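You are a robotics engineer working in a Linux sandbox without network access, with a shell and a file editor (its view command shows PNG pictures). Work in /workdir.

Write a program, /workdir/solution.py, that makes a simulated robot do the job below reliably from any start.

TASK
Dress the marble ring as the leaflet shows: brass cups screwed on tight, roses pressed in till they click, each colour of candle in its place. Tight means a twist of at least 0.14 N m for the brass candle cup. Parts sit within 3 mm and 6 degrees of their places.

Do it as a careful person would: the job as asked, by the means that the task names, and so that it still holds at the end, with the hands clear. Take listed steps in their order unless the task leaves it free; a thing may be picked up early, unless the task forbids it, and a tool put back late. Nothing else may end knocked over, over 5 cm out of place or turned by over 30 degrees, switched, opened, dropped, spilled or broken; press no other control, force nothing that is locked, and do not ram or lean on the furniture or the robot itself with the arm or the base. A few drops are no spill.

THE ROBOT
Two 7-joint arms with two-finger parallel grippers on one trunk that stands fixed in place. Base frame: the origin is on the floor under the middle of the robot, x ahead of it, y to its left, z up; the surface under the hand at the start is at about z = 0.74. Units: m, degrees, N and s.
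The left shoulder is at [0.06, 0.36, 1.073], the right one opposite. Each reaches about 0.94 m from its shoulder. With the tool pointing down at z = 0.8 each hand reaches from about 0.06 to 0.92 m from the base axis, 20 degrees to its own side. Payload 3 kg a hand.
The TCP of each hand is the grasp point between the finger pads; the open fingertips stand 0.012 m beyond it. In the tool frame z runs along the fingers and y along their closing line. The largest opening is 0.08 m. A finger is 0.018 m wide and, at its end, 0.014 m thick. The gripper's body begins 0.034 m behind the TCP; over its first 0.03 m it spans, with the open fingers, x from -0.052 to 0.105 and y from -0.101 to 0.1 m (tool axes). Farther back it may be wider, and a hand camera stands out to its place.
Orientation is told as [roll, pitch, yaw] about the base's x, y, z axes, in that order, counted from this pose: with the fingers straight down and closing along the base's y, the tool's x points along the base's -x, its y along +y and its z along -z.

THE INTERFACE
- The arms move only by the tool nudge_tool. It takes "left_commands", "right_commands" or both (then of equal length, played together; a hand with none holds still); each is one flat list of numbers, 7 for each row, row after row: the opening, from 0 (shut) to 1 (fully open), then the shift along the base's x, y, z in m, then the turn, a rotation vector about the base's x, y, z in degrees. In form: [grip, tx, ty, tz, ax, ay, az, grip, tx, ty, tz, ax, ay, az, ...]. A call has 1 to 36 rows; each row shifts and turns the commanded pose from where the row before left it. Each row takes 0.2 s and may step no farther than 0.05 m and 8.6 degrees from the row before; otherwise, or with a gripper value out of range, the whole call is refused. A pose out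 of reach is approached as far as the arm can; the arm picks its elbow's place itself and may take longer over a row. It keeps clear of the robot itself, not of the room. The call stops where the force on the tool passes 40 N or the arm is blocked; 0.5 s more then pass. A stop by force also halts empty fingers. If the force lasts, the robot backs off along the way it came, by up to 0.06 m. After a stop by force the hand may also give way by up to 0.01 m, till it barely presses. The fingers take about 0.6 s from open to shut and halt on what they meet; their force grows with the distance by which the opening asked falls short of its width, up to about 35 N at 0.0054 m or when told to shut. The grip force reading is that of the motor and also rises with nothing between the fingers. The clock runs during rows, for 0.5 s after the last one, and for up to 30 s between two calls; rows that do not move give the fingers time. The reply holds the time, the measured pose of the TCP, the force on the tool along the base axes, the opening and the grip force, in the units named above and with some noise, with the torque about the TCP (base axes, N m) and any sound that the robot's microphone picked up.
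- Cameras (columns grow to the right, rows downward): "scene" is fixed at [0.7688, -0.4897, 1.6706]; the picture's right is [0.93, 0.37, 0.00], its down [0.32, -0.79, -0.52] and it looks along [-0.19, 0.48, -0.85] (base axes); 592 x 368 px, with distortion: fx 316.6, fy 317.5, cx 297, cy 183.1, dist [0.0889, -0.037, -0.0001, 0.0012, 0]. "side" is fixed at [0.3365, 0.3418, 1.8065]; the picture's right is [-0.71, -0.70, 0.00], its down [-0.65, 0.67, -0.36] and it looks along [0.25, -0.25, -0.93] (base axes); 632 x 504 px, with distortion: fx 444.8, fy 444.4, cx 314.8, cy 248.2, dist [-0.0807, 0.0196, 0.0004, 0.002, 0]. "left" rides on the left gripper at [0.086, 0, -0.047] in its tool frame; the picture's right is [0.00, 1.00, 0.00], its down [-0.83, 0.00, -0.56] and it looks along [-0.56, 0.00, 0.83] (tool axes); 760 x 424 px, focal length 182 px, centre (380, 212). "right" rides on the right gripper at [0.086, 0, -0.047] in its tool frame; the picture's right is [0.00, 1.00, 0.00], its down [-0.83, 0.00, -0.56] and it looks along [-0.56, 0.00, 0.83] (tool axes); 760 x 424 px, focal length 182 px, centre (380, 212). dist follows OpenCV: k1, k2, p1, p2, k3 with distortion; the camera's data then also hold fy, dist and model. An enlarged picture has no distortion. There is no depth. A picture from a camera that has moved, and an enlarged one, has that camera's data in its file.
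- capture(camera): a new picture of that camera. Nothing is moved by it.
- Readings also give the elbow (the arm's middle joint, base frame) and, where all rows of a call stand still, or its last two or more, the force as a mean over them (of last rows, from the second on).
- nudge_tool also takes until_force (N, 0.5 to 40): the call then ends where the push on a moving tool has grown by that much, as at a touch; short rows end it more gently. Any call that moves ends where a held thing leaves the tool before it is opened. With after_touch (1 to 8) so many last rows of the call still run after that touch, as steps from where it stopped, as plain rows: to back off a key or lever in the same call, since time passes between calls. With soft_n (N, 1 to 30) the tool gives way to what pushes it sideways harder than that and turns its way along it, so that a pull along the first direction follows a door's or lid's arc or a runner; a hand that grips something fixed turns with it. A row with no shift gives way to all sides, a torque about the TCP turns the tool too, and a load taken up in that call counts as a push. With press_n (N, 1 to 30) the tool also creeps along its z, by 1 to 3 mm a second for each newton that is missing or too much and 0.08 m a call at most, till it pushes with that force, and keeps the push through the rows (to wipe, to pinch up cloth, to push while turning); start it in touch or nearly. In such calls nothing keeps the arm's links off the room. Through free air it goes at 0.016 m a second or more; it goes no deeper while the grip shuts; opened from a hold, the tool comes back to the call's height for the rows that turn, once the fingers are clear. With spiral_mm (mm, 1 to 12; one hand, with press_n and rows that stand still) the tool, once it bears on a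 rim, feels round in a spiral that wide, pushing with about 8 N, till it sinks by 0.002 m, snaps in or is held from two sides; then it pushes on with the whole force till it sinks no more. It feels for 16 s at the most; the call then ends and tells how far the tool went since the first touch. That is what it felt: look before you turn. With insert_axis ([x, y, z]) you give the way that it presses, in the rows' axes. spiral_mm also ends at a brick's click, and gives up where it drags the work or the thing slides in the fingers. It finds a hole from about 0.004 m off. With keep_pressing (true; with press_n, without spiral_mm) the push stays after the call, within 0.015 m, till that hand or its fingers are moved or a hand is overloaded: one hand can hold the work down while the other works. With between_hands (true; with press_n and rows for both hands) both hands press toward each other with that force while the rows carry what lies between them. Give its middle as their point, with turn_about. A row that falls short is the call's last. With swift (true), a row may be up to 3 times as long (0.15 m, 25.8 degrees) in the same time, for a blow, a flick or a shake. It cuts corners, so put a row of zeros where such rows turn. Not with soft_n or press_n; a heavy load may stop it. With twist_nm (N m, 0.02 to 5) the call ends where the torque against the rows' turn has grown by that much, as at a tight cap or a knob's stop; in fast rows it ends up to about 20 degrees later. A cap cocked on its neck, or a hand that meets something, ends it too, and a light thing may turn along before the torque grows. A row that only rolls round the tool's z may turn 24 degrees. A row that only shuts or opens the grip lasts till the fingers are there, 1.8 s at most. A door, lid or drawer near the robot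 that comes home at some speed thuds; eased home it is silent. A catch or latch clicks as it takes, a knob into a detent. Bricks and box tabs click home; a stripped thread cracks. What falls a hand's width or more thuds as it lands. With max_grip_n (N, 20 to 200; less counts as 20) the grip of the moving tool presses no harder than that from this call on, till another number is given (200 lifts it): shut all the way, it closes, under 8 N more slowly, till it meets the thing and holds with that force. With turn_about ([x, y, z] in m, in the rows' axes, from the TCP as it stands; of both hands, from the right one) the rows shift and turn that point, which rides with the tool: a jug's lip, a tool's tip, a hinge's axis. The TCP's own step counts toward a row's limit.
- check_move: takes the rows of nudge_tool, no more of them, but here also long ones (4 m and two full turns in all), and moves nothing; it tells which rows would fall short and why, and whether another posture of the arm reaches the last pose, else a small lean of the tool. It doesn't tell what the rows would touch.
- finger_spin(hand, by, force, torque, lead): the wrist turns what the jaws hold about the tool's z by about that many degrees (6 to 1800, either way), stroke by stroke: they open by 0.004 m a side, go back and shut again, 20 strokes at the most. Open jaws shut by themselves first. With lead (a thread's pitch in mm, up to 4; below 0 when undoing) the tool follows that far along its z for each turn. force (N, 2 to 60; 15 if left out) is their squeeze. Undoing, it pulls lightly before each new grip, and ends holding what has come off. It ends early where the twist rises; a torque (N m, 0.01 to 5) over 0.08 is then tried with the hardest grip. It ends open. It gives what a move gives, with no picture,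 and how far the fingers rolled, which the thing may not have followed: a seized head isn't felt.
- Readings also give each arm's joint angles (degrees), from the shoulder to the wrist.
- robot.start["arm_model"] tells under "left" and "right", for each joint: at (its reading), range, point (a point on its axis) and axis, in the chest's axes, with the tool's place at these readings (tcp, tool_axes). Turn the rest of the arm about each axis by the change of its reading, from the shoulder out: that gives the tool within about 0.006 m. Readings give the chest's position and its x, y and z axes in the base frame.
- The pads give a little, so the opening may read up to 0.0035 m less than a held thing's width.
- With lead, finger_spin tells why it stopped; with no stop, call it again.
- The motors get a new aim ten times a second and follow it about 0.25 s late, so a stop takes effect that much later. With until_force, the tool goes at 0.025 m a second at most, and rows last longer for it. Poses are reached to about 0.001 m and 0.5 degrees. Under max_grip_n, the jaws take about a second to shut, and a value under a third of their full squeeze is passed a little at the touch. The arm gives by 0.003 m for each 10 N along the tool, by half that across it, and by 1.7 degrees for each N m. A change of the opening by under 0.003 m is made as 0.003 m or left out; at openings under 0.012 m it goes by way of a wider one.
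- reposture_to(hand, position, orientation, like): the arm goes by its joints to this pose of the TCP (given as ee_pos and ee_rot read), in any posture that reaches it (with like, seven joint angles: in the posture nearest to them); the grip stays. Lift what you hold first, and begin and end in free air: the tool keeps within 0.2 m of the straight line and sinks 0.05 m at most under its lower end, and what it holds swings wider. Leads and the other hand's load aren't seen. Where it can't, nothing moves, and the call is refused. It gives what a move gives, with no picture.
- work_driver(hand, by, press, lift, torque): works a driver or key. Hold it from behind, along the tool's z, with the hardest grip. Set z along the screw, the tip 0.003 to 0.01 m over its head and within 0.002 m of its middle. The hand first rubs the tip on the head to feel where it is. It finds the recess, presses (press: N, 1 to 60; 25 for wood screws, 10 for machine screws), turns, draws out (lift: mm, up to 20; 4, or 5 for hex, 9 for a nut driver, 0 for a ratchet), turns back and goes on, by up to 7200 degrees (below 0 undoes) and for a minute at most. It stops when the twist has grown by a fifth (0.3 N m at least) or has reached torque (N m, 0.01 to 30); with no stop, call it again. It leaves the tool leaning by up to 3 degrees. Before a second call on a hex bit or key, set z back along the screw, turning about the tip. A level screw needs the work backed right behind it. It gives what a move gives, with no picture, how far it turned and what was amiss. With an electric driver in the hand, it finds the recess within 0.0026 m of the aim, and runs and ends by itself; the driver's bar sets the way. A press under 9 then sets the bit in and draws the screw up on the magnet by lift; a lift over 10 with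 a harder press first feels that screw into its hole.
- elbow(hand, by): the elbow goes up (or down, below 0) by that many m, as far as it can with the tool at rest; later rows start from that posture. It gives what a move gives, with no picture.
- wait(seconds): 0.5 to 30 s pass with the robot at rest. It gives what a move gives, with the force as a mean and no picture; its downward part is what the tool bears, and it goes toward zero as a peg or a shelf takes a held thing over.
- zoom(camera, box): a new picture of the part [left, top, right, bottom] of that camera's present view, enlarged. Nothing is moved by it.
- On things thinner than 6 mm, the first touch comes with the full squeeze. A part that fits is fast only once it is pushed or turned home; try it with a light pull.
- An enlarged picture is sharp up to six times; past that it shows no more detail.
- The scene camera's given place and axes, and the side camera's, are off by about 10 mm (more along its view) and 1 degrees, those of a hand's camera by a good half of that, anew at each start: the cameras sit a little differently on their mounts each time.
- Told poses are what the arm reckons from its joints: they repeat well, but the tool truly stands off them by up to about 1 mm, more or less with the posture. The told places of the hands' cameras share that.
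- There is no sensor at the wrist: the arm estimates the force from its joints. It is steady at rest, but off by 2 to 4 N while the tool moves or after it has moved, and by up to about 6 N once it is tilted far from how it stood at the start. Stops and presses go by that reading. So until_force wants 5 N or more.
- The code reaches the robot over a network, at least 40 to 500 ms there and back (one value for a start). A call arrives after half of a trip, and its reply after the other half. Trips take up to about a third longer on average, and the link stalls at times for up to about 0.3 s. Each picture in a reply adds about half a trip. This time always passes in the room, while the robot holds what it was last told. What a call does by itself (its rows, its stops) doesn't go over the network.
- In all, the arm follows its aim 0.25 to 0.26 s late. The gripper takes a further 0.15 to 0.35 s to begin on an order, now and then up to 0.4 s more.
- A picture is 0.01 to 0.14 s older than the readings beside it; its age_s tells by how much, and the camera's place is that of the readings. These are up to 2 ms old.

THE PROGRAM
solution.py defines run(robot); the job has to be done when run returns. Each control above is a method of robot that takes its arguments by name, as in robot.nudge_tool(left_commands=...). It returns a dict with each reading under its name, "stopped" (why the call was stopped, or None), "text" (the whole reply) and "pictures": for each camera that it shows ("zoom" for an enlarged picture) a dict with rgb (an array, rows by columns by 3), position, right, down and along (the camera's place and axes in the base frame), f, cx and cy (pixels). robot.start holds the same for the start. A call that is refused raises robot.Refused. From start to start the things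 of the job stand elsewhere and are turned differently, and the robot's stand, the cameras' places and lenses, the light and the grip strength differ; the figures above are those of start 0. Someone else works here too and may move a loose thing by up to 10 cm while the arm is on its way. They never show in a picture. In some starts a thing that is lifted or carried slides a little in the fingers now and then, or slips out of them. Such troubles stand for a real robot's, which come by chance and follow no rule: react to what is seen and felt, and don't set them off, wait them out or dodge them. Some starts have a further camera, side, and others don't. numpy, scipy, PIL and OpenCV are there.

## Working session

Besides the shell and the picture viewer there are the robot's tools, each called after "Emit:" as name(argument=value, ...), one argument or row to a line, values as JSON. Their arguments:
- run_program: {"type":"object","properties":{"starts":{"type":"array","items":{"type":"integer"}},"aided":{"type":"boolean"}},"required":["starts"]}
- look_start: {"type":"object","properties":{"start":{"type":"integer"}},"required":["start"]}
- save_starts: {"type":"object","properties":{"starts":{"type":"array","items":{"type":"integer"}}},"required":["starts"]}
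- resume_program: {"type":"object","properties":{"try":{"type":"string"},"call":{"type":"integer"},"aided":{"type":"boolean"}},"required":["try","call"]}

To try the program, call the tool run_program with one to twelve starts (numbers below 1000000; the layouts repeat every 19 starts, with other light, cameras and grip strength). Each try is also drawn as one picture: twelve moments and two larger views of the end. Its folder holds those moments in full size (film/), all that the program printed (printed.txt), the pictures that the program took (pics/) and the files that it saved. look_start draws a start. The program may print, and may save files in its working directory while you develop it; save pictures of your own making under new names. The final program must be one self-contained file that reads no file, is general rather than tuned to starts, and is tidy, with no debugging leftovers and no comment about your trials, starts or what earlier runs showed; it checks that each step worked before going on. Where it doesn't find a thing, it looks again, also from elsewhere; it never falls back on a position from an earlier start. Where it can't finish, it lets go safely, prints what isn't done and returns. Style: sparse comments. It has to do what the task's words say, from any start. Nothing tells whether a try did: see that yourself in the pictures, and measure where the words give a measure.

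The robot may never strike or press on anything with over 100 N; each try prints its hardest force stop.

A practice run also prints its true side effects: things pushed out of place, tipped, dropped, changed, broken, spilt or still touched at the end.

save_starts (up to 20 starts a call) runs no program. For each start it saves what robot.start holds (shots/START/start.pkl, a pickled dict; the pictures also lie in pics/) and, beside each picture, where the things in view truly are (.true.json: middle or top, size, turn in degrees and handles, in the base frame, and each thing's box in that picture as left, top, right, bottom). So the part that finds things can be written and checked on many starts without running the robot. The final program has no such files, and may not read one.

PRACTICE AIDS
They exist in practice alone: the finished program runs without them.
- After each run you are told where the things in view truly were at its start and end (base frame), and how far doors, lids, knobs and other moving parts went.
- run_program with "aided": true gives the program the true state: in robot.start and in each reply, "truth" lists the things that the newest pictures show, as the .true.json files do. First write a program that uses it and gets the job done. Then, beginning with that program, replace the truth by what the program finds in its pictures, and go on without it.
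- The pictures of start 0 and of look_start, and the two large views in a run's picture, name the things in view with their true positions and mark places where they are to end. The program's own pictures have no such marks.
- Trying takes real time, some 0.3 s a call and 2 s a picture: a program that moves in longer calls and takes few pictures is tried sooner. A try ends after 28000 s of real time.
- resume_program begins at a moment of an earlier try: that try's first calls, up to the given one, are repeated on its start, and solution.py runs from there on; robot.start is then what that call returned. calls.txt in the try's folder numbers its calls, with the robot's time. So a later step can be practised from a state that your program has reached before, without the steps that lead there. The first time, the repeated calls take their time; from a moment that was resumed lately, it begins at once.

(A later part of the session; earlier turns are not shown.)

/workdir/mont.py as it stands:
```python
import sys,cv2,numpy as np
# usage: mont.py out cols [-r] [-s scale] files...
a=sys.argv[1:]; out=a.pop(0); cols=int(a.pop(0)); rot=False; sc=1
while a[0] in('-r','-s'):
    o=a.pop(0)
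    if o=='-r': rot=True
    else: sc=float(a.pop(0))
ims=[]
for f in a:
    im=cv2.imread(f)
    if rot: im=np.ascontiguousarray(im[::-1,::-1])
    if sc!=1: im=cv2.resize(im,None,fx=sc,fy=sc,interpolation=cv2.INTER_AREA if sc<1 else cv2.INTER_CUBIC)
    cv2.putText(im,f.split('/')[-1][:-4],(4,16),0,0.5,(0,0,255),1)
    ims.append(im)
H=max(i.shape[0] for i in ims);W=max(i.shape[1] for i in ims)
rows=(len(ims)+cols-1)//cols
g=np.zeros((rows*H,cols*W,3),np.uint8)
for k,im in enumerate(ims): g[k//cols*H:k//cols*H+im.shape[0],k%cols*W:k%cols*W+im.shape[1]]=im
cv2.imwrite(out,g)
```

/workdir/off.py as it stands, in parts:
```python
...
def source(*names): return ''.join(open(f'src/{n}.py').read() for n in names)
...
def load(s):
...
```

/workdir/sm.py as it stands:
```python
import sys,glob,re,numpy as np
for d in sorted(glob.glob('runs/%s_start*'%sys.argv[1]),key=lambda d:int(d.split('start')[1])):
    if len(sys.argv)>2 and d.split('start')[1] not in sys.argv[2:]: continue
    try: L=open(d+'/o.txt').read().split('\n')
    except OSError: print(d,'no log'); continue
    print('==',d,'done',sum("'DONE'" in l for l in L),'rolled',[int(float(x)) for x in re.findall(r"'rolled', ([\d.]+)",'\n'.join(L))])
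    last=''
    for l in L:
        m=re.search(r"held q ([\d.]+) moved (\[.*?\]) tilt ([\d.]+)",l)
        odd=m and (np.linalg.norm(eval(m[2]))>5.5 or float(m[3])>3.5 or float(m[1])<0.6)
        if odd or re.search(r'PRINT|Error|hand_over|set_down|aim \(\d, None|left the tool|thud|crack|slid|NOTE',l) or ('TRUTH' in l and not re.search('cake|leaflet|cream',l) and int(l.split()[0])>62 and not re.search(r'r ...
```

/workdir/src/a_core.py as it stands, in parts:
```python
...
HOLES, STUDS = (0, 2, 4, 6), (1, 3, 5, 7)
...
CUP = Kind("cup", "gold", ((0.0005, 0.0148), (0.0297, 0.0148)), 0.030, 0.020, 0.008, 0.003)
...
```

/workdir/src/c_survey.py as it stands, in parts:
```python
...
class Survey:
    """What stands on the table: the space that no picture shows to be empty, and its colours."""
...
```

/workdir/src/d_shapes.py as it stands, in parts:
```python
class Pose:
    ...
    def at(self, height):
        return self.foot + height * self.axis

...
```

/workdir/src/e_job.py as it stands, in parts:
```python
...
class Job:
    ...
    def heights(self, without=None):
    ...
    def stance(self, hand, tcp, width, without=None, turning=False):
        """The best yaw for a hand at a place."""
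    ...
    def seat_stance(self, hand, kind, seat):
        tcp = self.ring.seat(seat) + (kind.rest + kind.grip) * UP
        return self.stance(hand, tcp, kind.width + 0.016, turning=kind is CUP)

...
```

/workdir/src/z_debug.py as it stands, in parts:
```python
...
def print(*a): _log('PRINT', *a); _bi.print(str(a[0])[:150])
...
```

Emit:
run_program(
  starts=[0,2,3,4,5,6,7,8,9,10],
  aided=true,
)

```text
start 0: the program ran to its end; ended at 1209 s after 461 calls; force stops 0; side effects: none; picture: runs/016_start0/film.png
truly, at the start (base frame, m): red dinner candle middle [0.488, -0.057, 0.776], turned -133.0 degrees; yellow dinner candle middle [0.666, -0.12, 0.796], turned -72.0 degrees; green dinner candle middle [0.717, -0.28, 0.806], turned -72.0 degrees; purple dinner candle middle [0.683, -0.173, 0.816], turned -72.0 degrees; brass candle cup middle [0.654, 0.186, 0.755], turned 174.0 degrees; brass candle cup middle [0.657, 0.341, 0.755], turned -123.0 degrees; brass candle cup middle [0.649, -0.386, 0.755], turned -143.0 degrees; brass candle cup middle [0.818, -0.275, 0.755], turned 80.0 degrees; pink wax rose middle [0.721, 0.507, 0.757], turned 48.0 degrees; pink wax rose middle [0.659, 0.434, 0.757], turned 80.0 degrees; pink wax rose middle [0.502, 0.197, 0.757], turned 166.0 degrees; pink wax rose middle [0.615, 0.26, 0.757], turned -11.0 degrees; candle block middle [0.692, -0.2, 0.757], turned -72.0 degrees; rose rack middle [0.73, 0.3, 0.75], turned -90.0 degrees; yellow wax cake wedge middle [0.625, -0.465, 0.763], turned 110.0 degrees; marble ring middle [0.684, 0.04, 0.756], turned -90.0 degrees
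truly, at the end (base frame, m): red dinner candle middle [0.624, 0.096, 0.813], turned -169.0 degrees; yellow dinner candle middle [0.734, 0.099, 0.823], turned -165.0 degrees; green dinner candle middle [0.737, -0.011, 0.833], turned -107.0 degrees; purple dinner candle middle [0.627, -0.014, 0.843], turned -23.0 degrees; brass candle cup middle [0.735, 0.098, 0.779], turned 105.0 degrees; brass candle cup middle [0.627, -0.014, 0.779], turned -140.0 degrees; brass candle cup middle [0.625, 0.096, 0.779], turned 21.0 degrees; brass candle cup middle [0.738, -0.012, 0.779], turned -28.0 degrees; pink wax rose middle [0.603, 0.04, 0.769], turned -69.0 degrees; pink wax rose middle [0.683, -0.036, 0.769], turned 102.0 degrees; pink wax rose middle [0.759, 0.044, 0.769], turned 103.0 degrees; pink wax rose middle [0.679, 0.12, 0.769], turned -16.0 degrees; yellow wax cake wedge middle [0.625, -0.465, 0.763], turned 110.0 degrees; pink wax cake wedge middle [0.62, -0.565, 0.763], turned 80.0 degrees
The ring is dressed.

start 2: the program ran to its end; ended at 1057 s after 484 calls; force stops 0; side effects: none; picture: runs/016_start2/film.png
truly, at the start (base frame, m): red dinner candle middle [0.543, 0.004, 0.776], turned 92.0 degrees; yellow dinner candle middle [0.628, -0.125, 0.796], turned -73.0 degrees; green dinner candle middle [0.677, -0.286, 0.806], turned -73.0 degrees; purple dinner candle middle [0.645, -0.179, 0.816], turned -73.0 degrees; brass candle cup middle [0.846, 0.269, 0.755], turned 118.0 degrees; brass candle cup middle [0.804, 0.199, 0.755], turned -25.0 degrees; brass candle cup middle [0.464, -0.134, 0.755], turned -108.0 degrees; brass candle cup middle [0.641, -0.397, 0.755], turned 79.0 degrees; pink wax rose middle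 [0.542, 0.279, 0.757], turned 121.0 degrees; pink wax rose middle [0.67, 0.291, 0.757], turned 165.0 degrees; pink wax rose middle [0.59, 0.391, 0.757], turned -172.0 degrees; pink wax rose middle [0.621, 0.187, 0.757], turned 56.0 degrees; candle block middle [0.653, -0.206, 0.757], turned -73.0 degrees; rose rack middle [0.73, 0.3, 0.75], turned -90.0 degrees; marble ring middle [0.684, 0.04, 0.756], turned -90.0 degrees; yellow wax cake wedge middle [0.625, -0.465, 0.763], turned 110.0 degrees
truly, at the end (base frame, m): red dinner candle middle [0.543, 0.004, 0.776], turned 92.0 degrees; yellow dinner candle middle [0.628, -0.125, 0.796], turned -73.0 degrees; green dinner candle middle [0.677, -0.286, 0.806], turned -73.0 degrees; purple dinner candle middle [0.645, -0.179, 0.816], turned -73.0 degrees; brass candle cup middle [0.742, 0.094, 0.779], turned -158.0 degrees; brass candle cup middle [0.632, 0.097, 0.779], turned -32.0 degrees; brass candle cup middle [0.74, -0.016, 0.779], turned -25.0 degrees; brass candle cup middle [0.641, -0.397, 0.755], turned 79.0 degrees; pink wax rose middle [0.542, 0.279, 0.757], turned 121.0 degrees; pink wax rose middle [0.67, 0.291, 0.757], turned 165.0 degrees; pink wax rose middle [0.59, 0.391, 0.757], turned -172.0 degrees; pink wax rose middle [0.621, 0.187, 0.757], turned 56.0 degrees; yellow wax cake wedge middle [0.625, -0.465, 0.763], turned 110.0 degrees; pink wax cake wedge middle [0.62, -0.565, 0.763], turned 80.0 degrees
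no cup can be reached; looking again
no cup can be reached; looking again
no cup can be reached; looking again
no cup can be reached; looking again
no cup can be reached; looking again
no cup can be reached; looking again
no cup can be reached; looking again
no cup can be reached; looking again
no cup can be reached; looking again
no cup can be reached; looking again
Not finished: a cup could not be fitted.

start 3: the program ran to its end; ended at 1244 s after 514 calls; force stops 0; side effects: none; picture: runs/016_start3/film.png
truly, at the start (base frame, m): red dinner candle middle [0.708, -0.231, 0.776], turned -47.0 degrees; yellow dinner candle middle [0.601, -0.17, 0.796], turned -85.0 degrees; green dinner candle middle [0.617, -0.338, 0.806], turned -85.0 degrees; purple dinner candle middle [0.607, -0.226, 0.816], turned -85.0 degrees; brass candle cup middle [0.43, 0.23, 0.755], turned 50.0 degrees; brass candle cup middle [0.675, 0.451, 0.755], turned -155.0 degrees; brass candle cup middle [0.747, -0.356, 0.755], turned -140.0 degrees; brass candle cup middle [0.516, -0.252, 0.755], turned 70.0 degrees; pink wax rose middle [0.486, 0.275, 0.757], turned 13.0 degrees; pink wax rose middle [0.814, 0.317, 0.757], turned -21.0 degrees; pink wax rose middle [0.499, 0.222, 0.757], turned -94.0 degrees; pink wax rose middle [0.733, 0.143, 0.757], turned -26.0 degrees; rose rack middle [0.63, 0.25, 0.75], turned -90.0 degrees; yellow wax cake wedge middle [0.525, -0.515, 0.763], turned 110.0 degrees; candle block middle [0.609, -0.254, 0.757], turned -85.0 degrees; cream centre candle middle [0.625, -0.51, 0.785], turned -90.0 degrees
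truly, at the end (base frame, m): red dinner candle middle [0.523, 0.046, 0.813], turned -8.0 degrees; yellow dinner candle middle [0.633, 0.045, 0.823], turned -114.0 degrees; green dinner candle middle [0.633, -0.064, 0.833], turned -120.0 degrees; purple dinner candle middle [0.523, -0.063, 0.843], turned -26.0 degrees; brass candle cup middle [0.633, -0.064, 0.779], turned -43.0 degrees; brass candle cup middle [0.523, -0.064, 0.779], turned -174.0 degrees; brass candle cup middle [0.523, 0.046, 0.779], turned -92.0 degrees; brass candle cup middle [0.634, 0.046, 0.779], turned 158.0 degrees; pink wax rose middle [0.579, 0.069, 0.769], turned 74.0 degrees; pink wax rose middle [0.656, -0.009, 0.769], turned -122.0 degrees; pink wax rose middle [0.5, -0.009, 0.769], turned -177.0 degrees; pink wax rose middle [0.578, -0.087, 0.769], turned -176.0 degrees; yellow wax cake wedge middle [0.525, -0.515, 0.763], turned 110.0 degrees; pink wax cake wedge middle [0.52, -0.615, 0.763], turned 80.0 degrees; cream centre candle middle [0.625, -0.51, 0.785], turned -90.0 degrees; brown wax cake wedge middle [0.625, -0.61, 0.763], turned 60.0 degrees
the cup is not where it was; looking again
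the right hand was stopped on its way: stopped in row 5 (right hand): the held thing left the tool; the commanded pose is now the measured one; lookin
The ring is dressed.

start 4: the program ran to its end; ended at 1120 s after 489 calls; force stops 0; side effects: none; picture: runs/016_start4/film.png
truly, at the start (base frame, m): red dinner candle middle [0.502, -0.199, 0.776], turned -143.0 degrees; yellow dinner candle middle [0.678, -0.175, 0.796], turned -103.0 degrees; green dinner candle middle [0.641, -0.339, 0.806], turned -103.0 degrees; purple dinner candle middle [0.666, -0.23, 0.816], turned -103.0 degrees; brass candle cup middle [0.701, 0.172, 0.755], turned -149.0 degrees; brass candle cup middle [0.514, 0.138, 0.755], turned -129.0 degrees; brass candle cup middle [0.465, -0.283, 0.755], turned 132.0 degrees; brass candle cup middle [0.791, -0.325, 0.755], turned -107.0 degrees; pink wax rose middle [0.562, 0.214, 0.757], turned -122.0 degrees; pink wax rose middle [0.38, 0.023, 0.757], turned 85.0 degrees; pink wax rose middle [0.448, 0.15, 0.757], turned 117.0 degrees; pink wax rose middle [0.74, 0.315, 0.757], turned 130.0 degrees; yellow wax cake wedge middle [0.525, -0.515, 0.763], turned 110.0 degrees; marble ring middle [0.584, -0.01, 0.756], turned -90.0 degrees; cream centre candle middle [0.625, -0.51, 0.785], turned -90.0 degrees; rose rack middle [0.63, 0.25, 0.75], turned -90.0 degrees
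truly, at the end (base frame, m): red dinner candle middle [0.502, -0.199, 0.776], turned -143.0 degrees; yellow dinner candle middle [0.678, -0.175, 0.796], turned -103.0 degrees; green dinner candle middle [0.641, -0.339, 0.806], turned -103.0 degrees; purple dinner candle middle [0.666, -0.23, 0.816], turned -103.0 degrees; brass candle cup middle [0.526, 0.042, 0.779], turned -132.0 degrees; brass candle cup middle [0.637, 0.043, 0.779], turned -151.0 degrees; brass candle cup middle [0.528, -0.068, 0.779], turned -162.0 degrees; brass candle cup middle [0.791, -0.325, 0.755], turned -107.0 degrees; pink wax rose middle [0.562, 0.214, 0.757], turned -122.0 degrees; pink wax rose middle [0.38, 0.023, 0.757], turned 85.0 degrees; pink wax rose middle [0.448, 0.15, 0.757], turned 117.0 degrees; pink wax rose middle [0.74, 0.315, 0.757], turned 130.0 degrees; yellow wax cake wedge middle [0.525, -0.515, 0.763], turned 110.0 degrees; pink wax cake wedge middle [0.52, -0.615, 0.763], turned 80.0 degrees; cream centre candle middle [0.625, -0.51, 0.785], turned -90.0 degrees; brown wax cake wedge middle [0.625, -0.61, 0.763], turned 60.0 degrees
no cup can be reached; looking again
no cup can be reached; looking again
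no cup can be reached; looking again
no cup can be reached; looking again
no cup can be reached; looking again
no cup can be reached; looking again
no cup can be reached; looking again
no cup can be reached; looking again
no cup can be reached; looking again
no cup can be reached; looking again
Not finished: a cup could not be fitted.

start 5: the program ran to its end; ended at 937 s after 421 calls; force stops 0; side effects: none; picture: runs/016_start5/film.png
truly, at the start (base frame, m): red dinner candle middle [0.549, -0.277, 0.776], turned 86.0 degrees; yellow dinner candle middle [0.651, -0.117, 0.796], turned -96.0 degrees; green dinner candle middle [0.635, -0.285, 0.806], turned -96.0 degrees; purple dinner candle middle [0.646, -0.173, 0.816], turned -96.0 degrees; brass candle cup middle [0.727, 0.236, 0.755], turned -121.0 degrees; brass candle cup middle [0.417, 0.287, 0.755], turned -172.0 degrees; brass candle cup middle [0.681, -0.052, 0.755], turned -110.0 degrees; brass candle cup middle [0.72, -0.175, 0.755], turned -139.0 degrees; pink wax rose middle [0.41, 0.178, 0.757], turned 143.0 degrees; pink wax rose middle [0.506, 0.324, 0.757], turned -75.0 degrees; pink wax rose middle [0.589, 0.502, 0.757], turned 88.0 degrees; pink wax rose middle [0.765, 0.475, 0.757], turned 121.0 degrees; marble ring middle [0.584, 0.09, 0.756], turned -90.0 degrees; rose rack middle [0.63, 0.35, 0.75], turned -90.0 degrees; candle block middle [0.643, -0.201, 0.757], turned -96.0 degrees; leaflet middle [0.872, 0.077, 0.873], turned -92.0 degrees
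truly, at the end (base frame, m): red dinner candle middle [0.528, 0.144, 0.813], turned 158.0 degrees; yellow dinner candle middle [0.639, 0.142, 0.823], turned -57.0 degrees; green dinner candle middle [0.637, 0.031, 0.833], turned -79.0 degrees; purple dinner candle middle [0.526, 0.034, 0.843], turned -158.0 degrees; brass candle cup middle [0.527, 0.034, 0.779], turned -119.0 degrees; brass candle cup middle [0.639, 0.142, 0.779], turned -168.0 degrees; brass candle cup middle [0.529, 0.144, 0.779], turned -36.0 degrees; brass candle cup middle [0.637, 0.032, 0.779], turned 139.0 degrees; pink wax rose middle [0.585, 0.166, 0.769], turned 130.0 degrees; pink wax rose middle [0.505, 0.09, 0.769], turned -162.0 degrees; pink wax rose middle [0.581, 0.01, 0.769], turned 127.0 degrees; pink wax rose middle [0.661, 0.087, 0.769], turned 31.0 degrees; yellow wax cake wedge middle [0.525, -0.415, 0.763], turned 110.0 degrees; pink wax cake wedge middle [0.52, -0.515, 0.763], turned 80.0 degrees; cream centre candle middle [0.625, -0.41, 0.785], turned -90.0 degrees; brown wax cake wedge middle [0.625, -0.51, 0.763], turned 60.0 degrees
The ring is dressed.

start 6: the program ran to its end; ended at 1092 s after 458 calls; force stops 0; side effects: none; picture: runs/016_start6/film.png
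truly, at the start (base frame, m): red dinner candle middle [0.47, -0.21, 0.776], turned 98.0 degrees; yellow dinner candle middle [0.644, -0.257, 0.796], turned -98.0 degrees; green dinner candle middle [0.62, -0.423, 0.806], turned -98.0 degrees; purple dinner candle middle [0.636, -0.312, 0.816], turned -98.0 degrees; brass candle cup middle [0.759, 0.132, 0.755], turned 36.0 degrees; brass candle cup middle [0.42, 0.097, 0.755], turned 93.0 degrees; brass candle cup middle [0.437, -0.399, 0.755], turned 22.0 degrees; brass candle cup middle [0.51, -0.323, 0.755], turned 121.0 degrees; pink wax rose middle [0.52, 0.326, 0.757], turned -5.0 degrees; pink wax rose middle [0.787, 0.251, 0.757], turned 126.0 degrees; pink wax rose middle [0.706, 0.17, 0.757], turned 96.0 degrees; pink wax rose middle [0.513, 0.126, 0.757], turned 104.0 degrees; cream centre candle middle [0.625, -0.56, 0.785], turned -90.0 degrees; yellow wax cake wedge middle [0.525, -0.565, 0.763], turned 110.0 degrees; candle block middle [0.632, -0.34, 0.757], turned -98.0 degrees; rose rack middle [0.63, 0.2, 0.75], turned -90.0 degrees
truly, at the end (base frame, m): red dinner candle middle [0.533, -0.004, 0.813], turned 131.0 degrees; yellow dinner candle middle [0.644, -0.009, 0.823], turned -38.0 degrees; green dinner candle middle [0.638, -0.12, 0.833], turned -65.0 degrees; purple dinner candle middle [0.528, -0.115, 0.843], turned -160.0 degrees; brass candle cup middle [0.643, -0.009, 0.779], turned 45.0 degrees; brass candle cup middle [0.533, -0.004, 0.779], turned 83.0 degrees; brass candle cup middle [0.528, -0.114, 0.779], turned 108.0 degrees; brass candle cup middle [0.639, -0.119, 0.779], turned -155.0 degrees; pink wax rose middle [0.589, 0.016, 0.769], turned -11.0 degrees; pink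 wax rose middle [0.508, -0.058, 0.769], turned 39.0 degrees; pink wax rose middle [0.664, -0.065, 0.769], turned -11.0 degrees; pink wax rose middle [0.583, -0.139, 0.769], turned 100.0 degrees; yellow wax cake wedge middle [0.525, -0.565, 0.763], turned 110.0 degrees; pink wax cake wedge middle [0.52, -0.665, 0.763], turned 80.0 degrees; cream centre candle middle [0.625, -0.56, 0.785], turned -90.0 degrees; candle block middle [0.632, -0.34, 0.757], turned -98.0 degrees
the cup is not where it was; looking again
The ring is dressed.

start 7: the program ran to its end; ended at 1156 s after 448 calls; force stops 0; side effects: none; picture: runs/016_start7/film.png
truly, at the start (base frame, m): red dinner candle middle [0.685, -0.302, 0.776], turned -44.0 degrees; yellow dinner candle middle [0.563, -0.222, 0.796], turned -72.0 degrees; green dinner candle middle [0.616, -0.381, 0.806], turned -72.0 degrees; purple dinner candle middle [0.581, -0.275, 0.816], turned -72.0 degrees; brass candle cup middle [0.721, 0.225, 0.755], turned -177.0 degrees; brass candle cup middle [0.734, 0.391, 0.755], turned 141.0 degrees; brass candle cup middle [0.431, -0.295, 0.755], turned 24.0 degrees; brass candle cup middle [0.739, -0.426, 0.755], turned 163.0 degrees; pink wax rose middle [0.349, 0.168, 0.757], turned 20.0 degrees; pink wax rose middle [0.656, 0.348, 0.757], turned 162.0 degrees; pink wax rose middle [0.338, 0.084, 0.757], turned 27.0 degrees; pink wax rose middle [0.688, -0.217, 0.757], turned -78.0 degrees; candle block middle [0.59, -0.302, 0.757], turned -72.0 degrees; rose rack middle [0.63, 0.2, 0.75], turned -90.0 degrees; yellow wax cake wedge middle [0.525, -0.565, 0.763], turned 110.0 degrees; marble ring middle [0.584, -0.06, 0.756], turned -90.0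 degrees
truly, at the end (base frame, m): red dinner candle middle [0.525, -0.008, 0.813], turned -8.0 degrees; yellow dinner candle middle [0.637, -0.011, 0.823], turned -96.0 degrees; green dinner candle middle [0.632, -0.121, 0.833], turned -37.0 degrees; purple dinner candle middle [0.522, -0.118, 0.843], turned -16.0 degrees; brass candle cup middle [0.523, -0.118, 0.779], turned -176.0 degrees; brass candle cup middle [0.633, -0.122, 0.779], turned 82.0 degrees; brass candle cup middle [0.526, -0.008, 0.779], turned 115.0 degrees; brass candle cup middle [0.636, -0.011, 0.779], turned -170.0 degrees; pink wax rose middle [0.582, 0.013, 0.769], turned -5.0 degrees; pink wax rose middle [0.657, -0.067, 0.769], turned -20.0 degrees; pink wax rose middle [0.501, -0.062, 0.769], turned 82.0 degrees; pink wax rose middle [0.577, -0.143, 0.769], turned -82.0 degrees; yellow wax cake wedge middle [0.525, -0.565, 0.763], turned 110.0 degrees; pink wax cake wedge middle [0.52, -0.665, 0.763], turned 80.0 degrees; cream centre candle middle [0.625, -0.56, 0.785], turned -90.0 degrees; candle block middle [0.59, -0.302, 0.757], turned -72.0 degrees
The ring is dressed.

start 8: the program ran to its end; ended at 1045 s after 455 calls; force stops 1, the hardest at 40 N; side effects: none; picture: runs/016_start8/film.png
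truly, at the start (base frame, m): red dinner candle middle [0.513, -0.141, 0.776], turned 8.0 degrees; yellow dinner candle middle [0.632, -0.118, 0.796], turned -91.0 degrees; green dinner candle middle [0.63, -0.286, 0.806], turned -91.0 degrees; purple dinner candle middle [0.632, -0.174, 0.816], turned -91.0 degrees; brass candle cup middle [0.414, -0.097, 0.755], turned -38.0 degrees; brass candle cup middle [0.449, 0.242, 0.755], turned 138.0 degrees; brass candle cup middle [0.762, -0.209, 0.755], turned 108.0 degrees; brass candle cup middle [0.442, -0.176, 0.755], turned 106.0 degrees; pink wax rose middle [0.527, 0.36, 0.757], turned 88.0 degrees; pink wax rose middle [0.708, 0.215, 0.757], turned 30.0 degrees; pink wax rose middle [0.457, 0.363, 0.757], turned -34.0 degrees; pink wax rose middle [0.388, 0.113, 0.757], turned 128.0 degrees; rose rack middle [0.63, 0.3, 0.75], turned -90.0 degrees; candle block middle [0.631, -0.202, 0.757], turned -91.0 degrees; marble ring middle [0.584, 0.04, 0.756], turned -90.0 degrees; yellow wax cake wedge middle [0.525, -0.465, 0.763], turned 110.0 degrees
truly, at the end (base frame, m): red dinner candle middle [0.527, 0.095, 0.813], turned 17.0 degrees; yellow dinner candle middle [0.638, 0.094, 0.823], turned -85.0 degrees; green dinner candle middle [0.635, -0.017, 0.833], turned -128.0 degrees; purple dinner candle middle [0.525, -0.014, 0.843], turned -153.0 degrees; brass candle cup middle [0.635, -0.017, 0.779], turned -83.0 degrees; brass candle cup middle [0.528, 0.096, 0.779], turned 141.0 degrees; brass candle cup middle [0.525, -0.014, 0.779], turned 170.0 degrees; brass candle cup middle [0.638, 0.093, 0.779], turned 134.0 degrees; pink wax rose middle [0.659, 0.038, 0.769], turned -11.0 degrees; pink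 wax rose middle [0.58, -0.038, 0.769], turned 24.0 degrees; pink wax rose middle [0.503, 0.041, 0.769], turned -119.0 degrees; pink wax rose middle [0.583, 0.118, 0.769], turned 120.0 degrees; yellow wax cake wedge middle [0.525, -0.465, 0.763], turned 110.0 degrees; pink wax cake wedge middle [0.52, -0.565, 0.763], turned 80.0 degrees; cream centre candle middle [0.625, -0.46, 0.785], turned -90.0 degrees; brown wax cake wedge middle [0.625, -0.56, 0.763], turned 60.0 degrees
the cup is not where it was; looking again
The ring is dressed.

start 9: the program ran to its end; ended at 971 s after 419 calls; force stops 0; side effects: none; picture: runs/016_start9/film.png
truly, at the start (base frame, m): red dinner candle middle [0.492, 0.114, 0.776], turned 53.0 degrees; yellow dinner candle middle [0.512, -0.092, 0.796], turned -60.0 degrees; green dinner candle middle [0.596, -0.237, 0.806], turned -60.0 degrees; purple dinner candle middle [0.54, -0.14, 0.816], turned -60.0 degrees; brass candle cup middle [0.497, 0.406, 0.755], turned -3.0 degrees; brass candle cup middle [0.578, 0.366, 0.755], turned -157.0 degrees; brass candle cup middle [0.675, -0.252, 0.755], turned -132.0 degrees; brass candle cup middle [0.583, -0.317, 0.755], turned -166.0 degrees; pink wax rose middle [0.761, 0.491, 0.757], turned 41.0 degrees; pink wax rose middle [0.612, 0.246, 0.757], turned -155.0 degrees; pink wax rose middle [0.526, 0.264, 0.757], turned 57.0 degrees; pink wax rose middle [0.782, 0.224, 0.757], turned 55.0 degrees; cream centre candle middle [0.675, -0.41, 0.785], turned -90.0 degrees; candle block middle [0.554, -0.165, 0.757], turned -60.0 degrees; yellow wax cake wedge middle [0.575, -0.415, 0.763], turned 110.0 degrees; rose rack middle [0.68, 0.35, 0.75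], turned -90.0 degrees
truly, at the end (base frame, m): red dinner candle middle [0.578, 0.142, 0.813], turned 89.0 degrees; yellow dinner candle middle [0.689, 0.141, 0.823], turned -24.0 degrees; green dinner candle middle [0.687, 0.031, 0.833], turned -21.0 degrees; purple dinner candle middle [0.577, 0.032, 0.843], turned -22.0 degrees; brass candle cup middle [0.689, 0.142, 0.779], turned 2.0 degrees; brass candle cup middle [0.579, 0.143, 0.779], turned -159.0 degrees; brass candle cup middle [0.577, 0.033, 0.779], turned 4.0 degrees; brass candle cup middle [0.688, 0.031, 0.779], turned -42.0 degrees; pink wax rose middle [0.634, 0.165, 0.769], turned 37.0 degrees; pink wax rose middle [0.632, 0.009, 0.769], turned -123.0 degrees; pink wax rose middle [0.711, 0.086, 0.769], turned -43.0 degrees; pink wax rose middle [0.555, 0.088, 0.769], turned -15.0 degrees; yellow wax cake wedge middle [0.575, -0.415, 0.763], turned 110.0 degrees; pink wax cake wedge middle [0.57, -0.515, 0.763], turned 80.0 degrees; cream centre candle middle [0.675, -0.41, 0.785], turned -90.0 degrees; brown wax cake wedge middle [0.675, -0.51, 0.763], turned 60.0 degrees
The ring is dressed.

start 10: the program ran to its end; ended at 977 s after 438 calls; force stops 0; side effects: none; picture: runs/016_start10/film.png
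truly, at the start (base frame, m): red dinner candle middle [0.491, -0.435, 0.776], turned 18.0 degrees; yellow dinner candle middle [0.619, -0.338, 0.796], turned -93.0 degrees; green dinner candle middle [0.61, -0.506, 0.806], turned -93.0 degrees; purple dinner candle middle [0.616, -0.394, 0.816], turned -93.0 degrees; brass candle cup middle [0.529, 0.234, 0.755], turned 14.0 degrees; brass candle cup middle [0.446, 0.309, 0.755], turned 74.0 degrees; brass candle cup middle [0.434, -0.003, 0.755], turned 140.0 degrees; brass candle cup middle [0.446, -0.348, 0.755], turned -75.0 degrees; pink wax rose middle [0.535, 0.091, 0.757], turned 152.0 degrees; pink wax rose middle [0.765, 0.164, 0.757], turned 89.0 degrees; pink wax rose middle [0.699, 0.091, 0.757], turned -127.0 degrees; pink wax rose middle [0.476, 0.166, 0.757], turned 13.0 degrees; candle block middle [0.614, -0.422, 0.757], turned -93.0 degrees; rose rack middle [0.63, 0.15, 0.75], turned -90.0 degrees; marble ring middle [0.584, -0.11, 0.756], turned -90.0 degrees; yellow wax cake wedge middle [0.525, -0.615, 0.763], turned 110.0 degrees
truly, at the end (base frame, m): red dinner candle middle [0.532, -0.056, 0.813], turned 55.0 degrees; yellow dinner candle middle [0.642, -0.061, 0.823], turned -63.0 degrees; green dinner candle middle [0.638, -0.171, 0.833], turned -105.0 degrees; purple dinner candle middle [0.527, -0.166, 0.843], turned -157.0 degrees; brass candle cup middle [0.642, -0.06, 0.779], turned 16.0 degrees; brass candle cup middle [0.532, -0.056, 0.779], turned 78.0 degrees; brass candle cup middle [0.527, -0.166, 0.779], turned -140.0 degrees; brass candle cup middle [0.637, -0.171, 0.779], turned 9.0 degrees; pink wax rose middle [0.663, -0.116, 0.769], turned -100.0 degrees;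 pink wax rose middle [0.588, -0.035, 0.769], turned 108.0 degrees; pink wax rose middle [0.507, -0.11, 0.769], turned 145.0 degrees; pink wax rose middle [0.581, -0.191, 0.769], turned 15.0 degrees; yellow wax cake wedge middle [0.525, -0.615, 0.763], turned 110.0 degrees; candle block middle [0.614, -0.422, 0.757], turned -93.0 degrees; cream centre candle middle [0.625, -0.61, 0.785], turned -90.0 degrees; pink wax cake wedge middle [0.52, -0.715, 0.763], turned 80.0 degrees
The ring is dressed.
```

```bash
cd /workdir; python sm.py 016
```

```text
== runs/016_start0 done 12 rolled [1052, 1053, 1039, 1051]
460 1204 PRINT The ring is dressed.
== runs/016_start2 done 3 rolled [1055, 1050, 1050]
203  580 PRINT no cup can be reached; looking again
231  625 PRINT no cup can be reached; looking again
259  672 PRINT no cup can be reached; looking again
287  718 PRINT no cup can be reached; looking again
315  766 PRINT no cup can be reached; looking again
343  813 PRINT no cup can be reached; looking again
371  860 PRINT no cup can be reached; looking again
399  908 PRINT no cup can be reached; looking again
427  957 PRINT no cup can be reached; looking again
455 1005 PRINT no cup can be reached; looking again
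483 1052 PRINT Not finished: a cup could not be fitted.
== runs/016_start3 done 12 rolled [992, 1052, 1004, 1052]
 66  135 TRUTH brass candle cup [0.476, 0.152, 0.755] 0 51.0
 67  135 PRINT the cup is not where it was; looking again
329  950 fit rose held q 0.93 moved [3.6, 0.2, -0.5] tilt 4.6 ('err', [1.7, 0.3, -0.1], 0)
464 1152    nudge r {} [710.3, -231.0, 961.7] [0.1, 0.0, 1.5] F [-0.5, 0.0, -2.0] o 0.0  stopped in row 5 (right hand): the held thing left the tool; the comma 
464 1152 insert TROUBLE the right hand was stopped on its way: stopped in row 5 (right hand): the held thing left the tool; the commanded pose is now the measured one
464 1152 fit TROUBLE the right hand was stopped on its way: stopped in row 5 (right hand): the held thing left the tool; the commanded pose is now the measured one
464 1152 PRINT the right hand was stopped on its way: stopped in row 5 (right hand): the held thing left the tool; the commanded pose is now the measured one; looking again
513 1239 PRINT The ring is dressed.
== runs/016_start4 done 3 rolled [1051, 1051, 1049]
208  625 PRINT no cup can be reached; looking again
236  675 PRINT no cup can be reached; looking again
264  724 PRINT no cup can be reached; looking again
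292  776 PRINT no cup can be reached; looking again
320  828 PRINT no cup can be reached; looking again
348  877 PRINT no cup can be reached; looking again
376  924 PRINT no cup can be reached; looking again
404  972 PRINT no cup can be reached; looking again
432 1021 PRINT no cup can be reached; looking again
460 1068 PRINT no cup can be reached; looking again
488 1116 PRINT Not finished: a cup could not be fitted.
== runs/016_start5 done 12 rolled [1051, 1054, 1052, 1051]
253  715 fit rose held q 0.90 moved [-0.9, -2.8, -0.6] tilt 5.0 ('err', [-0.7, -2.8, 0.5], 0)
274  743 fit rose held q 0.80 moved [0.6, -1.1, 0.3] tilt 4.3 ('err', [1.0, -1.8, 0.4], 0)
300  774 fit rose held q 0.83 moved [3.0, -0.6, -0.0] tilt 5.8 ('err', [3.0, -0.4, -0.4], 0)
326  806 fit rose held q 0.86 moved [-0.5, -4.1, 0.6] tilt 5.4 ('err', [-0.4, -3.0, 0.7], 1)
420  932 PRINT The ring is dressed.
== runs/016_start6 done 12 rolled [1050, 980, 1054, 1052]
162  461 PRINT the cup is not where it was; looking again
367  957 fit rose held q 0.93 moved [-0.6, -1.5, 1.6] tilt 3.9 ('err', [-0.2, -3.5, 0.8], 0)
457 1088 PRINT The ring is dressed.
== runs/016_start7 done 12 rolled [980, 1053, 1053, 992]
300  907 fit rose held q 0.90 moved [1.4, 1.0, -0.3] tilt 4.0 ('err', [0.4, -0.3, -0.1], 0)
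447 1150 PRINT The ring is dressed.
== runs/016_start8 done 12 rolled [1051, 1055, 1052, 1055]
 66  121 TRUTH brass candle cup [0.828, -0.22, 0.755] 0 108.0
 68  123 PRINT the cup is not where it was; looking again
454 1040 PRINT The ring is dressed.
== runs/016_start9 done 12 rolled [1051, 1051, 1054, 1051]
418  967 PRINT The ring is dressed.
== runs/016_start10 done 12 rolled [1053, 1052, 1052, 1052]
437  974 PRINT The ring is dressed.
```

```bash
cd /workdir; sed -n '/^ 6[0-9] /p' runs/016_start8/o.txt | cut -c1-260; echo; sed -n '/^4[5-9][0-9] /p' runs/016_start3/o.txt | cut -c1-220 | head -24; echo;  sed -n '/^1[56][0-9] /p' runs/016_start6/o.txt | cut -c1-220 | tail -6;  grep -h TRUTH runs/016_start6/o.txt | grep cup | head -5; grep -h "take_survey" runs/016_start[24]/o.txt | cut -c1-700 | awk 'NR==1||NR==13'
```

```text
 61  110    nudge l {'until_force': 5} [511.6, 40.1, 776.1] [0.0, 0.3, -0.3] F [1.3, -0.7, -1.0] o 0.0  stopped in row 17 (left hand): the force on the tool changed by as muc 
 62  111 gauge_height [590.2, 40.0, 763.8]
 65  120 fit cup  q 1.00 moved [0.8, 0.7, 0.0] tilt 0.0 ('err', [0.7, 0.9, -0.2], 0)
 66  121 TRUTH brass candle cup [0.828, -0.22, 0.755] 0 108.0
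 67  123    nudge r {'until_force': 8} [762.2, -209.0, 758.7] [0.3, 0.2, 12.1] F [0.2, -1.5, 2.1] o 0.048   
 68  123 fit cup  q 0.00 moved [0.0, 0.0, 0.0] tilt 0.0 ('err', [-65.3, 11.9, -0.2], 0)
 68  123 pick TROUBLE the cup is not where it was
 68  123 PRINT the cup is not where it was; looking again

452 1136    nudge r {'until_force': 6} [633.3, 44.5, 843.2] [-0.2, 0.2, 35.3] F [0.9, 2.4, -0.6] o 0.0202  stopped in row 14 (right hand): the force on the tool changed by as mu 
452 1136 insert (5, [0.3, 35.3, 0.0])
455 1139 fit yellow candle  q 0.76 moved [-0.5, -1.2, 0.0] tilt 0.0 ('err', [1.4, 0.7, -0.3], 0)
455 1139 fit ('DONE', 'yellow candle', 5)
457 1142 fit red candle  q 0.72 moved [1.1, -0.6, 0.0] tilt 0.0 ('err', [0.6, -0.1, 0.7], 0)
459 1146    nudge r {'until_force': 8} [708.5, -230.7, 787.2] [0.2, 0.0, 1.0] F [-0.3, 0.9, -1.9] o 0.0373   
460 1146 fit red candle  q 0.88 moved [2.4, 0.0, 0.0] tilt 0.0 ('err', [2.9, -0.0, 0.7], 0)
463 1150 pick ('right', 'red candle', [707.0, -231.0, 740.0], 1, 0.0198)
464 1152    nudge r {} [710.3, -231.0, 961.7] [0.1, 0.0, 1.5] F [-0.5, 0.0, -2.0] o 0.0  stopped in row 5 (right hand): the held thing left the tool; the comma 
464 1152 insert TROUBLE the right hand was stopped on its way: stopped in row 5 (right hand): the held thing left the tool; the commanded pose is now the measured one
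464 1152 fit TROUBLE the right hand was stopped on its way: stopped in row 5 (right hand): the held thing left the tool; the commanded pose is now the measured one
464 1152 PRINT the right hand was stopped on its way: stopped in row 5 (right hand): the held thing left the tool; the commanded pose is now the measured one; looking again
492 1207 take_survey [('red ', [706.0, -230.0, 740.0], 1.0)]
494 1212 fit red candle  q 0.72 moved [0.9, -0.6, 0.0] tilt 0.0 ('err', [0.9, 0.1, 0.7], 0)
496 1216    nudge r {'until_force': 8} [706.0, -231.0, 786.3] [-0.2, 0.0, 1.1] F [0.9, 0.1, -1.9] o 0.0389   
497 1216 fit red candle  q 0.87 moved [2.5, 0.2, 0.0] tilt 0.0 ('err', [3.4, 0.3, 0.7], 0)

156  450 fit ('DONE', 'cup', 3)
159  458 fit cup  q 0.99 moved [-0.4, 0.3, 0.0] tilt 0.0 ('err', [1.3, -0.3, 0.4], 0)
161  461    nudge l {'until_force': 8} [420.7, 96.4, 760.2] [0.0, -0.1, -0.8] F [-1.0, 0.8, -0.1] o 0.0466   
162  461 fit cup  q 0.00 moved [0.0, 0.0, 0.0] tilt 0.0 ('err', [-26.7, 43.7, 0.4], 0)
162  461 pick TROUBLE the cup is not where it was
162  461 PRINT the cup is not where it was; looking again
255  700 TRUTH brass candle cup [0.64, -0.118, 0.779] 0 -155.0
 58   96 take_survey [('cup', [466.0, -134.0, 740.0], 1.0), ('cup', [641.0, -397.0, 740.0], 1.0), ('cup', [804.0, 199.0, 740.0], 1.0), ('cup', [846.0, 270.0, 740.0], 1.0), ('yell', [628.0, -126.0, 750.0], 1.0), ('rose', [542.0, 280.0, 740.0], 1.0), ('rose', [590.0, 393.0, 740.0], 1.0), ('rose', [621.0, 187.0, 740.0], 1.0), ('rose', [671.0, 292.0, 740.0], 1.0), ('red ', [543.0, 5.0, 740.0], 1.0), ('gree', [678.0, -286.0, 750.0], 1.0), ('purp', [645.0, -179.0, 750.0], 1.0)]
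236  675 take_survey [('cup', [791.0, -324.0, 740.0], 1.0), ('yell', [679.0, -175.0, 750.0], 1.0), ('rose', [380.0, 23.0, 740.0], 1.0), ('rose', [447.0, 150.0, 740.0], 1.0), ('rose', [562.0, 214.0, 740.0], 1.0), ('rose', [740.0, 316.0, 740.0], 1.0), ('red ', [502.0, -199.0, 740.0], 1.0), ('gree', [642.0, -339.0, 750.0], 1.0), ('purp', [666.0, -229.0, 750.0], 1.0)]
```

View /workdir/runs/016_start4/film.png

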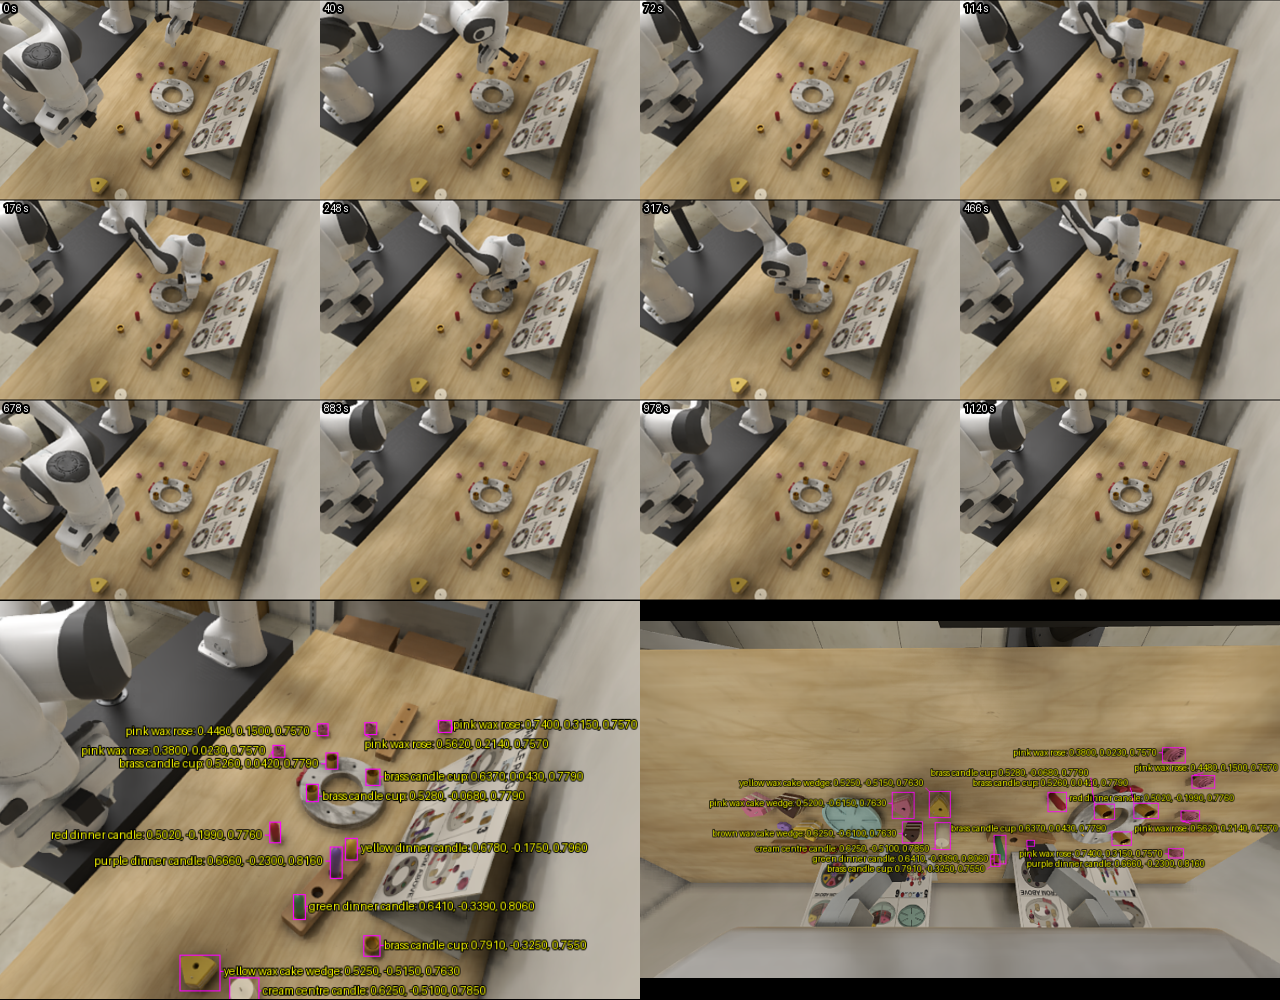

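```bash
cd /workdir; grep -n -B3 -A3 -E "stopped" runs/016_start8/o.txt | grep -v "changed by as" | grep -B2 -A2 -E "stopped" | cut -c1-280 | head -20; grep -n "press_n" runs/016_start8/o.txt | cut -c1-330 | head -12
cat > t_st.py <<'E'
exec(open('off.py').read()); exec(source('a_core','b_ring','c_survey','d_shapes','e_job'))
class R: pass
def job(s):
    V,ring=load(s); r=R(); r.start=pickle.load(open(f'shots/{s}/start.pkl','rb'))
    j=Job(r); j.ring=ring; j.survey=Survey(V['survey'],ring); j.loose=list(j.survey.parts); return j
if __name__=='__main__':
  for s in map(int,sys.argv[1:]):
    j=job(s)
    for p in j.loose: print(p.kind.name,p.foot.round(3),[np.round(j.stance(h,p.at(p.kind.grip),p.kind.width+0.018,p),1).tolist() for h in j.hands])
    for seat in STUDS: print(seat,[np.round(j.seat_stance(h,CUP,seat),1).tolist() for h in j.hands])
    H=j.heights(); im=cv2.applyColorMap(np.uint8(np.clip(H/0.15,0,1)*255),cv2.COLORMAP_TURBO)[::-1,::-1]
    cv2.imwrite(f'v/h{s}.png',cv2.resize(im,None,fx=2,fy=2,interpolation=cv2.INTER_NEAREST))
E
python t_st.py 2 4; python mont.py v/a.png 2 v/h2.png v/h4.png
```

```text
42-152  355 aim (3, [0.2, -0.4, 0.0])
43-153  355 fit cup held q 0.82 moved [0.2, -0.4, -0.6] tilt 3.1 ('err', [1.7, -2.0, -0.6], 0)
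45:159  366    nudge l {'press_n': 8, 'spiral_mm': 4} [640.5, -17.6, 786.7] [0.0, -0.3, -48.1] F [-1.9, -1.2, -1.9] o 0.0297  stopped in row 5 (left hand): it sank and bears again, or is held from ['the left tool went since the first touch: [-0.0021, 0.0003, 0.0]']
46-159  366 insert (3, [1.6, -47.9, 105.0])
47-161  368 fit cup  q 1.00 moved [-1.9, -0.6, 0.0] tilt 0.0 ('err', [0.6, -2.0, -0.2], 0)
--
65-210  535 TRUTH brass candle cup [0.639, 0.094, 0.779] 0 136.0
66-210  535 TRUTH marble ring [0.577, 0.039, 0.756] 0 -90.0
67:210  535    nudge l {'press_n': 8, 'spiral_mm': 4} [529.2, 94.1, 786.2] [0.1, 0.1, 0.7] F [-2.5, 0.1, -0.4] o 0.0296  stopped in row 5 (left hand): it sank and bears again, or is held from ['the left tool went since the first touch: [-0.0027, -0.0005, -0.0001]']
68-210  535 insert (7, [1.0, 0.7, 150.0])
69-212  537 fit cup  q 1.00 moved [-1.9, -1.0, 0.0] tilt 0.0 ('err', [2.3, -0.2, -0.2], 0)
--
85-249  678 aim (1, [-0.9, -0.3, 0.0])
86-250  678 fit cup held q 0.88 moved [-1.0, -0.2, -0.6] tilt 1.0 ('err', [-1.1, 0.3, 0.3], 1)
88:256  691    nudge r {'press_n': 8, 'spiral_mm': 4} [526.3, -13.7, 787.0] [0.2, -0.2, 90.6] F [-1.4, 4.7, -0.7] o 0.0296  stopped in row 5 (right hand): it sank and bears again, or is held fro ['the right tool went since the first touch: [-0.0019, 0.0014, -0.0003]']
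89-256  691 insert (1, [1.2, 91.3, 150.0])
90-258  692 fit cup  q 0.99 moved [-1.9, 2.4, 0.0] tilt 0.0 ('err', [-0.2, 1.5, -0.2], 0)
--
121-329  872 insert (6, [0.2, -9.8, 0.0])
122-330  875    nudge l {'press_n': 20} [585.6, 117.1, 776.3] [-0.1, -0.5, -9.6] F [-1.9, 0.1, 19.0] o 0.0293   ['heard: snap']
26:110  211    nudge r {'press_n': 8, 'spiral_mm': 4} [643.5, 94.9, 785.2] [0.0, -0.3, 89.2] F [5.6, 5.1, 4.3] o 0.0296   ['the right tool went since the first touch: [-0.0021, -0.0008, -0.0016]']
45:159  366    nudge l {'press_n': 8, 'spiral_mm': 4} [640.5, -17.6, 786.7] [0.0, -0.3, -48.1] F [-1.9, -1.2, -1.9] o 0.0297  stopped in row 5 (left hand): it sank and bears again, or is held from ['the left tool went since the first touch: [-0.0021, 0.0003, 0.0]']
67:210  535    nudge l {'press_n': 8, 'spiral_mm': 4} [529.2, 94.1, 786.2] [0.1, 0.1, 0.7] F [-2.5, 0.1, -0.4] o 0.0296  stopped in row 5 (left hand): it sank and bears again, or is held from ['the left tool went since the first touch: [-0.0027, -0.0005, -0.0001]']
88:256  691    nudge r {'press_n': 8, 'spiral_mm': 4} [526.3, -13.7, 787.0] [0.2, -0.2, 90.6] F [-1.4, 4.7, -0.7] o 0.0296  stopped in row 5 (right hand): it sank and bears again, or is held fro ['the right tool went since the first touch: [-0.0019, 0.0014, -0.0003]']
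111:305  844    nudge l {'press_n': 20} [659.0, 35.1, 776.2] [0.0, -0.1, -98.2] F [-11.2, 3.9, 19.2] o 0.0296   ['heard: snap']
122:330  875    nudge l {'press_n': 20} [585.6, 117.1, 776.3] [-0.1, -0.5, -9.6] F [-1.9, 0.1, 19.0] o 0.0293   ['heard: snap']
146:354  905    nudge l {'press_n': 20} [581.4, -38.5, 776.8] [-0.1, -0.2, -2.2] F [-4.2, 4.6, 19.1] o 0.0293   ['heard: snap', 'stops so far: 1, the hardest at 40 N']
170:375  933    nudge l {'press_n': 20} [503.7, 39.1, 776.2] [0.0, -0.2, -85.7] F [-4.7, 2.8, 20.2] o 0.0295   ['heard: snap', 'stops so far: 1, the hardest at 40 N']
cup [ 0.464 -0.134  0.74 ] [[0.7, -0.7, 0.0], [0.0, -0.8, 0.0]]
cup [ 0.641 -0.397  0.74 ] [[inf, 0.0, 0.0], [inf, -98.6, 0.0]]
cup [0.802 0.199 0.74 ] [[0.0, 7.7, 0.0], [inf, 0.0, 0.0]]
cup [0.845 0.269 0.74 ] [[3.4, -81.6, 0.0], [inf, 0.0, 0.0]]
yellow candle [ 0.626 -0.125  0.75 ] [[6.4, -30.6, 0.0], [5.3, -32.5, 0.0]]
rose [0.541 0.28  0.74 ] [[0.0, 0.6, 0.0], [inf, 0.0, 0.0]]
rose [0.59  0.392 0.74 ] [[0.0, -1.5, 0.0], [inf, 0.0, 0.0]]
rose [0.619 0.188 0.74 ] [[0.2, -72.1, 0.0], [3.2, 74.4, 0.0]]
rose [0.669 0.291 0.74 ] [[6.1, -1.4, 0.0], [inf, 0.0, 0.0]]
red candle [0.541 0.005 0.74 ] [[0.0, 18.6, 0.0], [0.1, 17.2, 0.0]]
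green candle [ 0.676 -0.286  0.75 ] [[inf, 0.0, 0.0], [0.0, -18.1, 0.0]]
purple candle [ 0.642 -0.179  0.75 ] [[3.4, -47.8, 0.0], [0.1, -47.7, 0.0]]
1 [[1.5, -38.1, 115.0], [5.2, 56.0, 30.0]]
3 [[2.8, 1.3, 150.0], [1.6, 81.7, 150.0]]
5 [[1.0, -1.1, 150.0], [inf, 0.0, 0.0]]
7 [[1.0, 0.4, 150.0], [1.7, 93.4, 150.0]]
cup [ 0.463 -0.283  0.74 ] [[1.5, 22.0, 0.0], [0.1, 20.8, 0.0]]
cup [0.514 0.139 0.74 ] [[0.4, 24.0, 0.0], [1.1, 22.7, 0.0]]
cup [0.701 0.17  0.74 ] [[0.1, -16.5, 0.0], [inf, 0.0, 0.0]]
cup [ 0.79  -0.327  0.74 ] [[inf, 0.0, 0.0], [7.7, 102.6, 0.0]]
yellow candle [ 0.676 -0.177  0.75 ] [[inf, 0.0, 0.0], [5.5, 36.6, 0.0]]
rose [0.378 0.024 0.74 ] [[0.0, -1.6, 0.0], [0.1, 0.4, 0.0]]
rose [0.446 0.151 0.74 ] [[0.0, 1.6, 0.0], [0.8, -2.1, 0.0]]
rose [0.562 0.214 0.74 ] [[0.0, -1.2, 0.0], [1.3, -1.2, 0.0]]
rose [0.741 0.313 0.74 ] [[0.0, 1.1, 0.0], [inf, 0.0, 0.0]]
red candle [ 0.5   -0.199  0.74 ] [[1.0, -1.8, 0.0], [0.0, 0.1, 0.0]]
green candle [ 0.638 -0.341  0.75 ] [[inf, 0.0, 0.0], [0.1, 21.9, 0.0]]
purple candle [ 0.663 -0.232  0.75 ] [[inf, 0.0, 0.0], [0.1, 47.0, 0.0]]
1 [[1.3, -1.9, 150.0], [1.2, 86.9, 150.0]]
3 [[1.7, -21.1, 110.0], [3.0, -18.3, 50.0]]
5 [[1.0, 1.7, 150.0], [1.4, 89.6, 150.0]]
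7 [[1.0, 1.5, 150.0], [1.5, 95.4, 150.0]]
```

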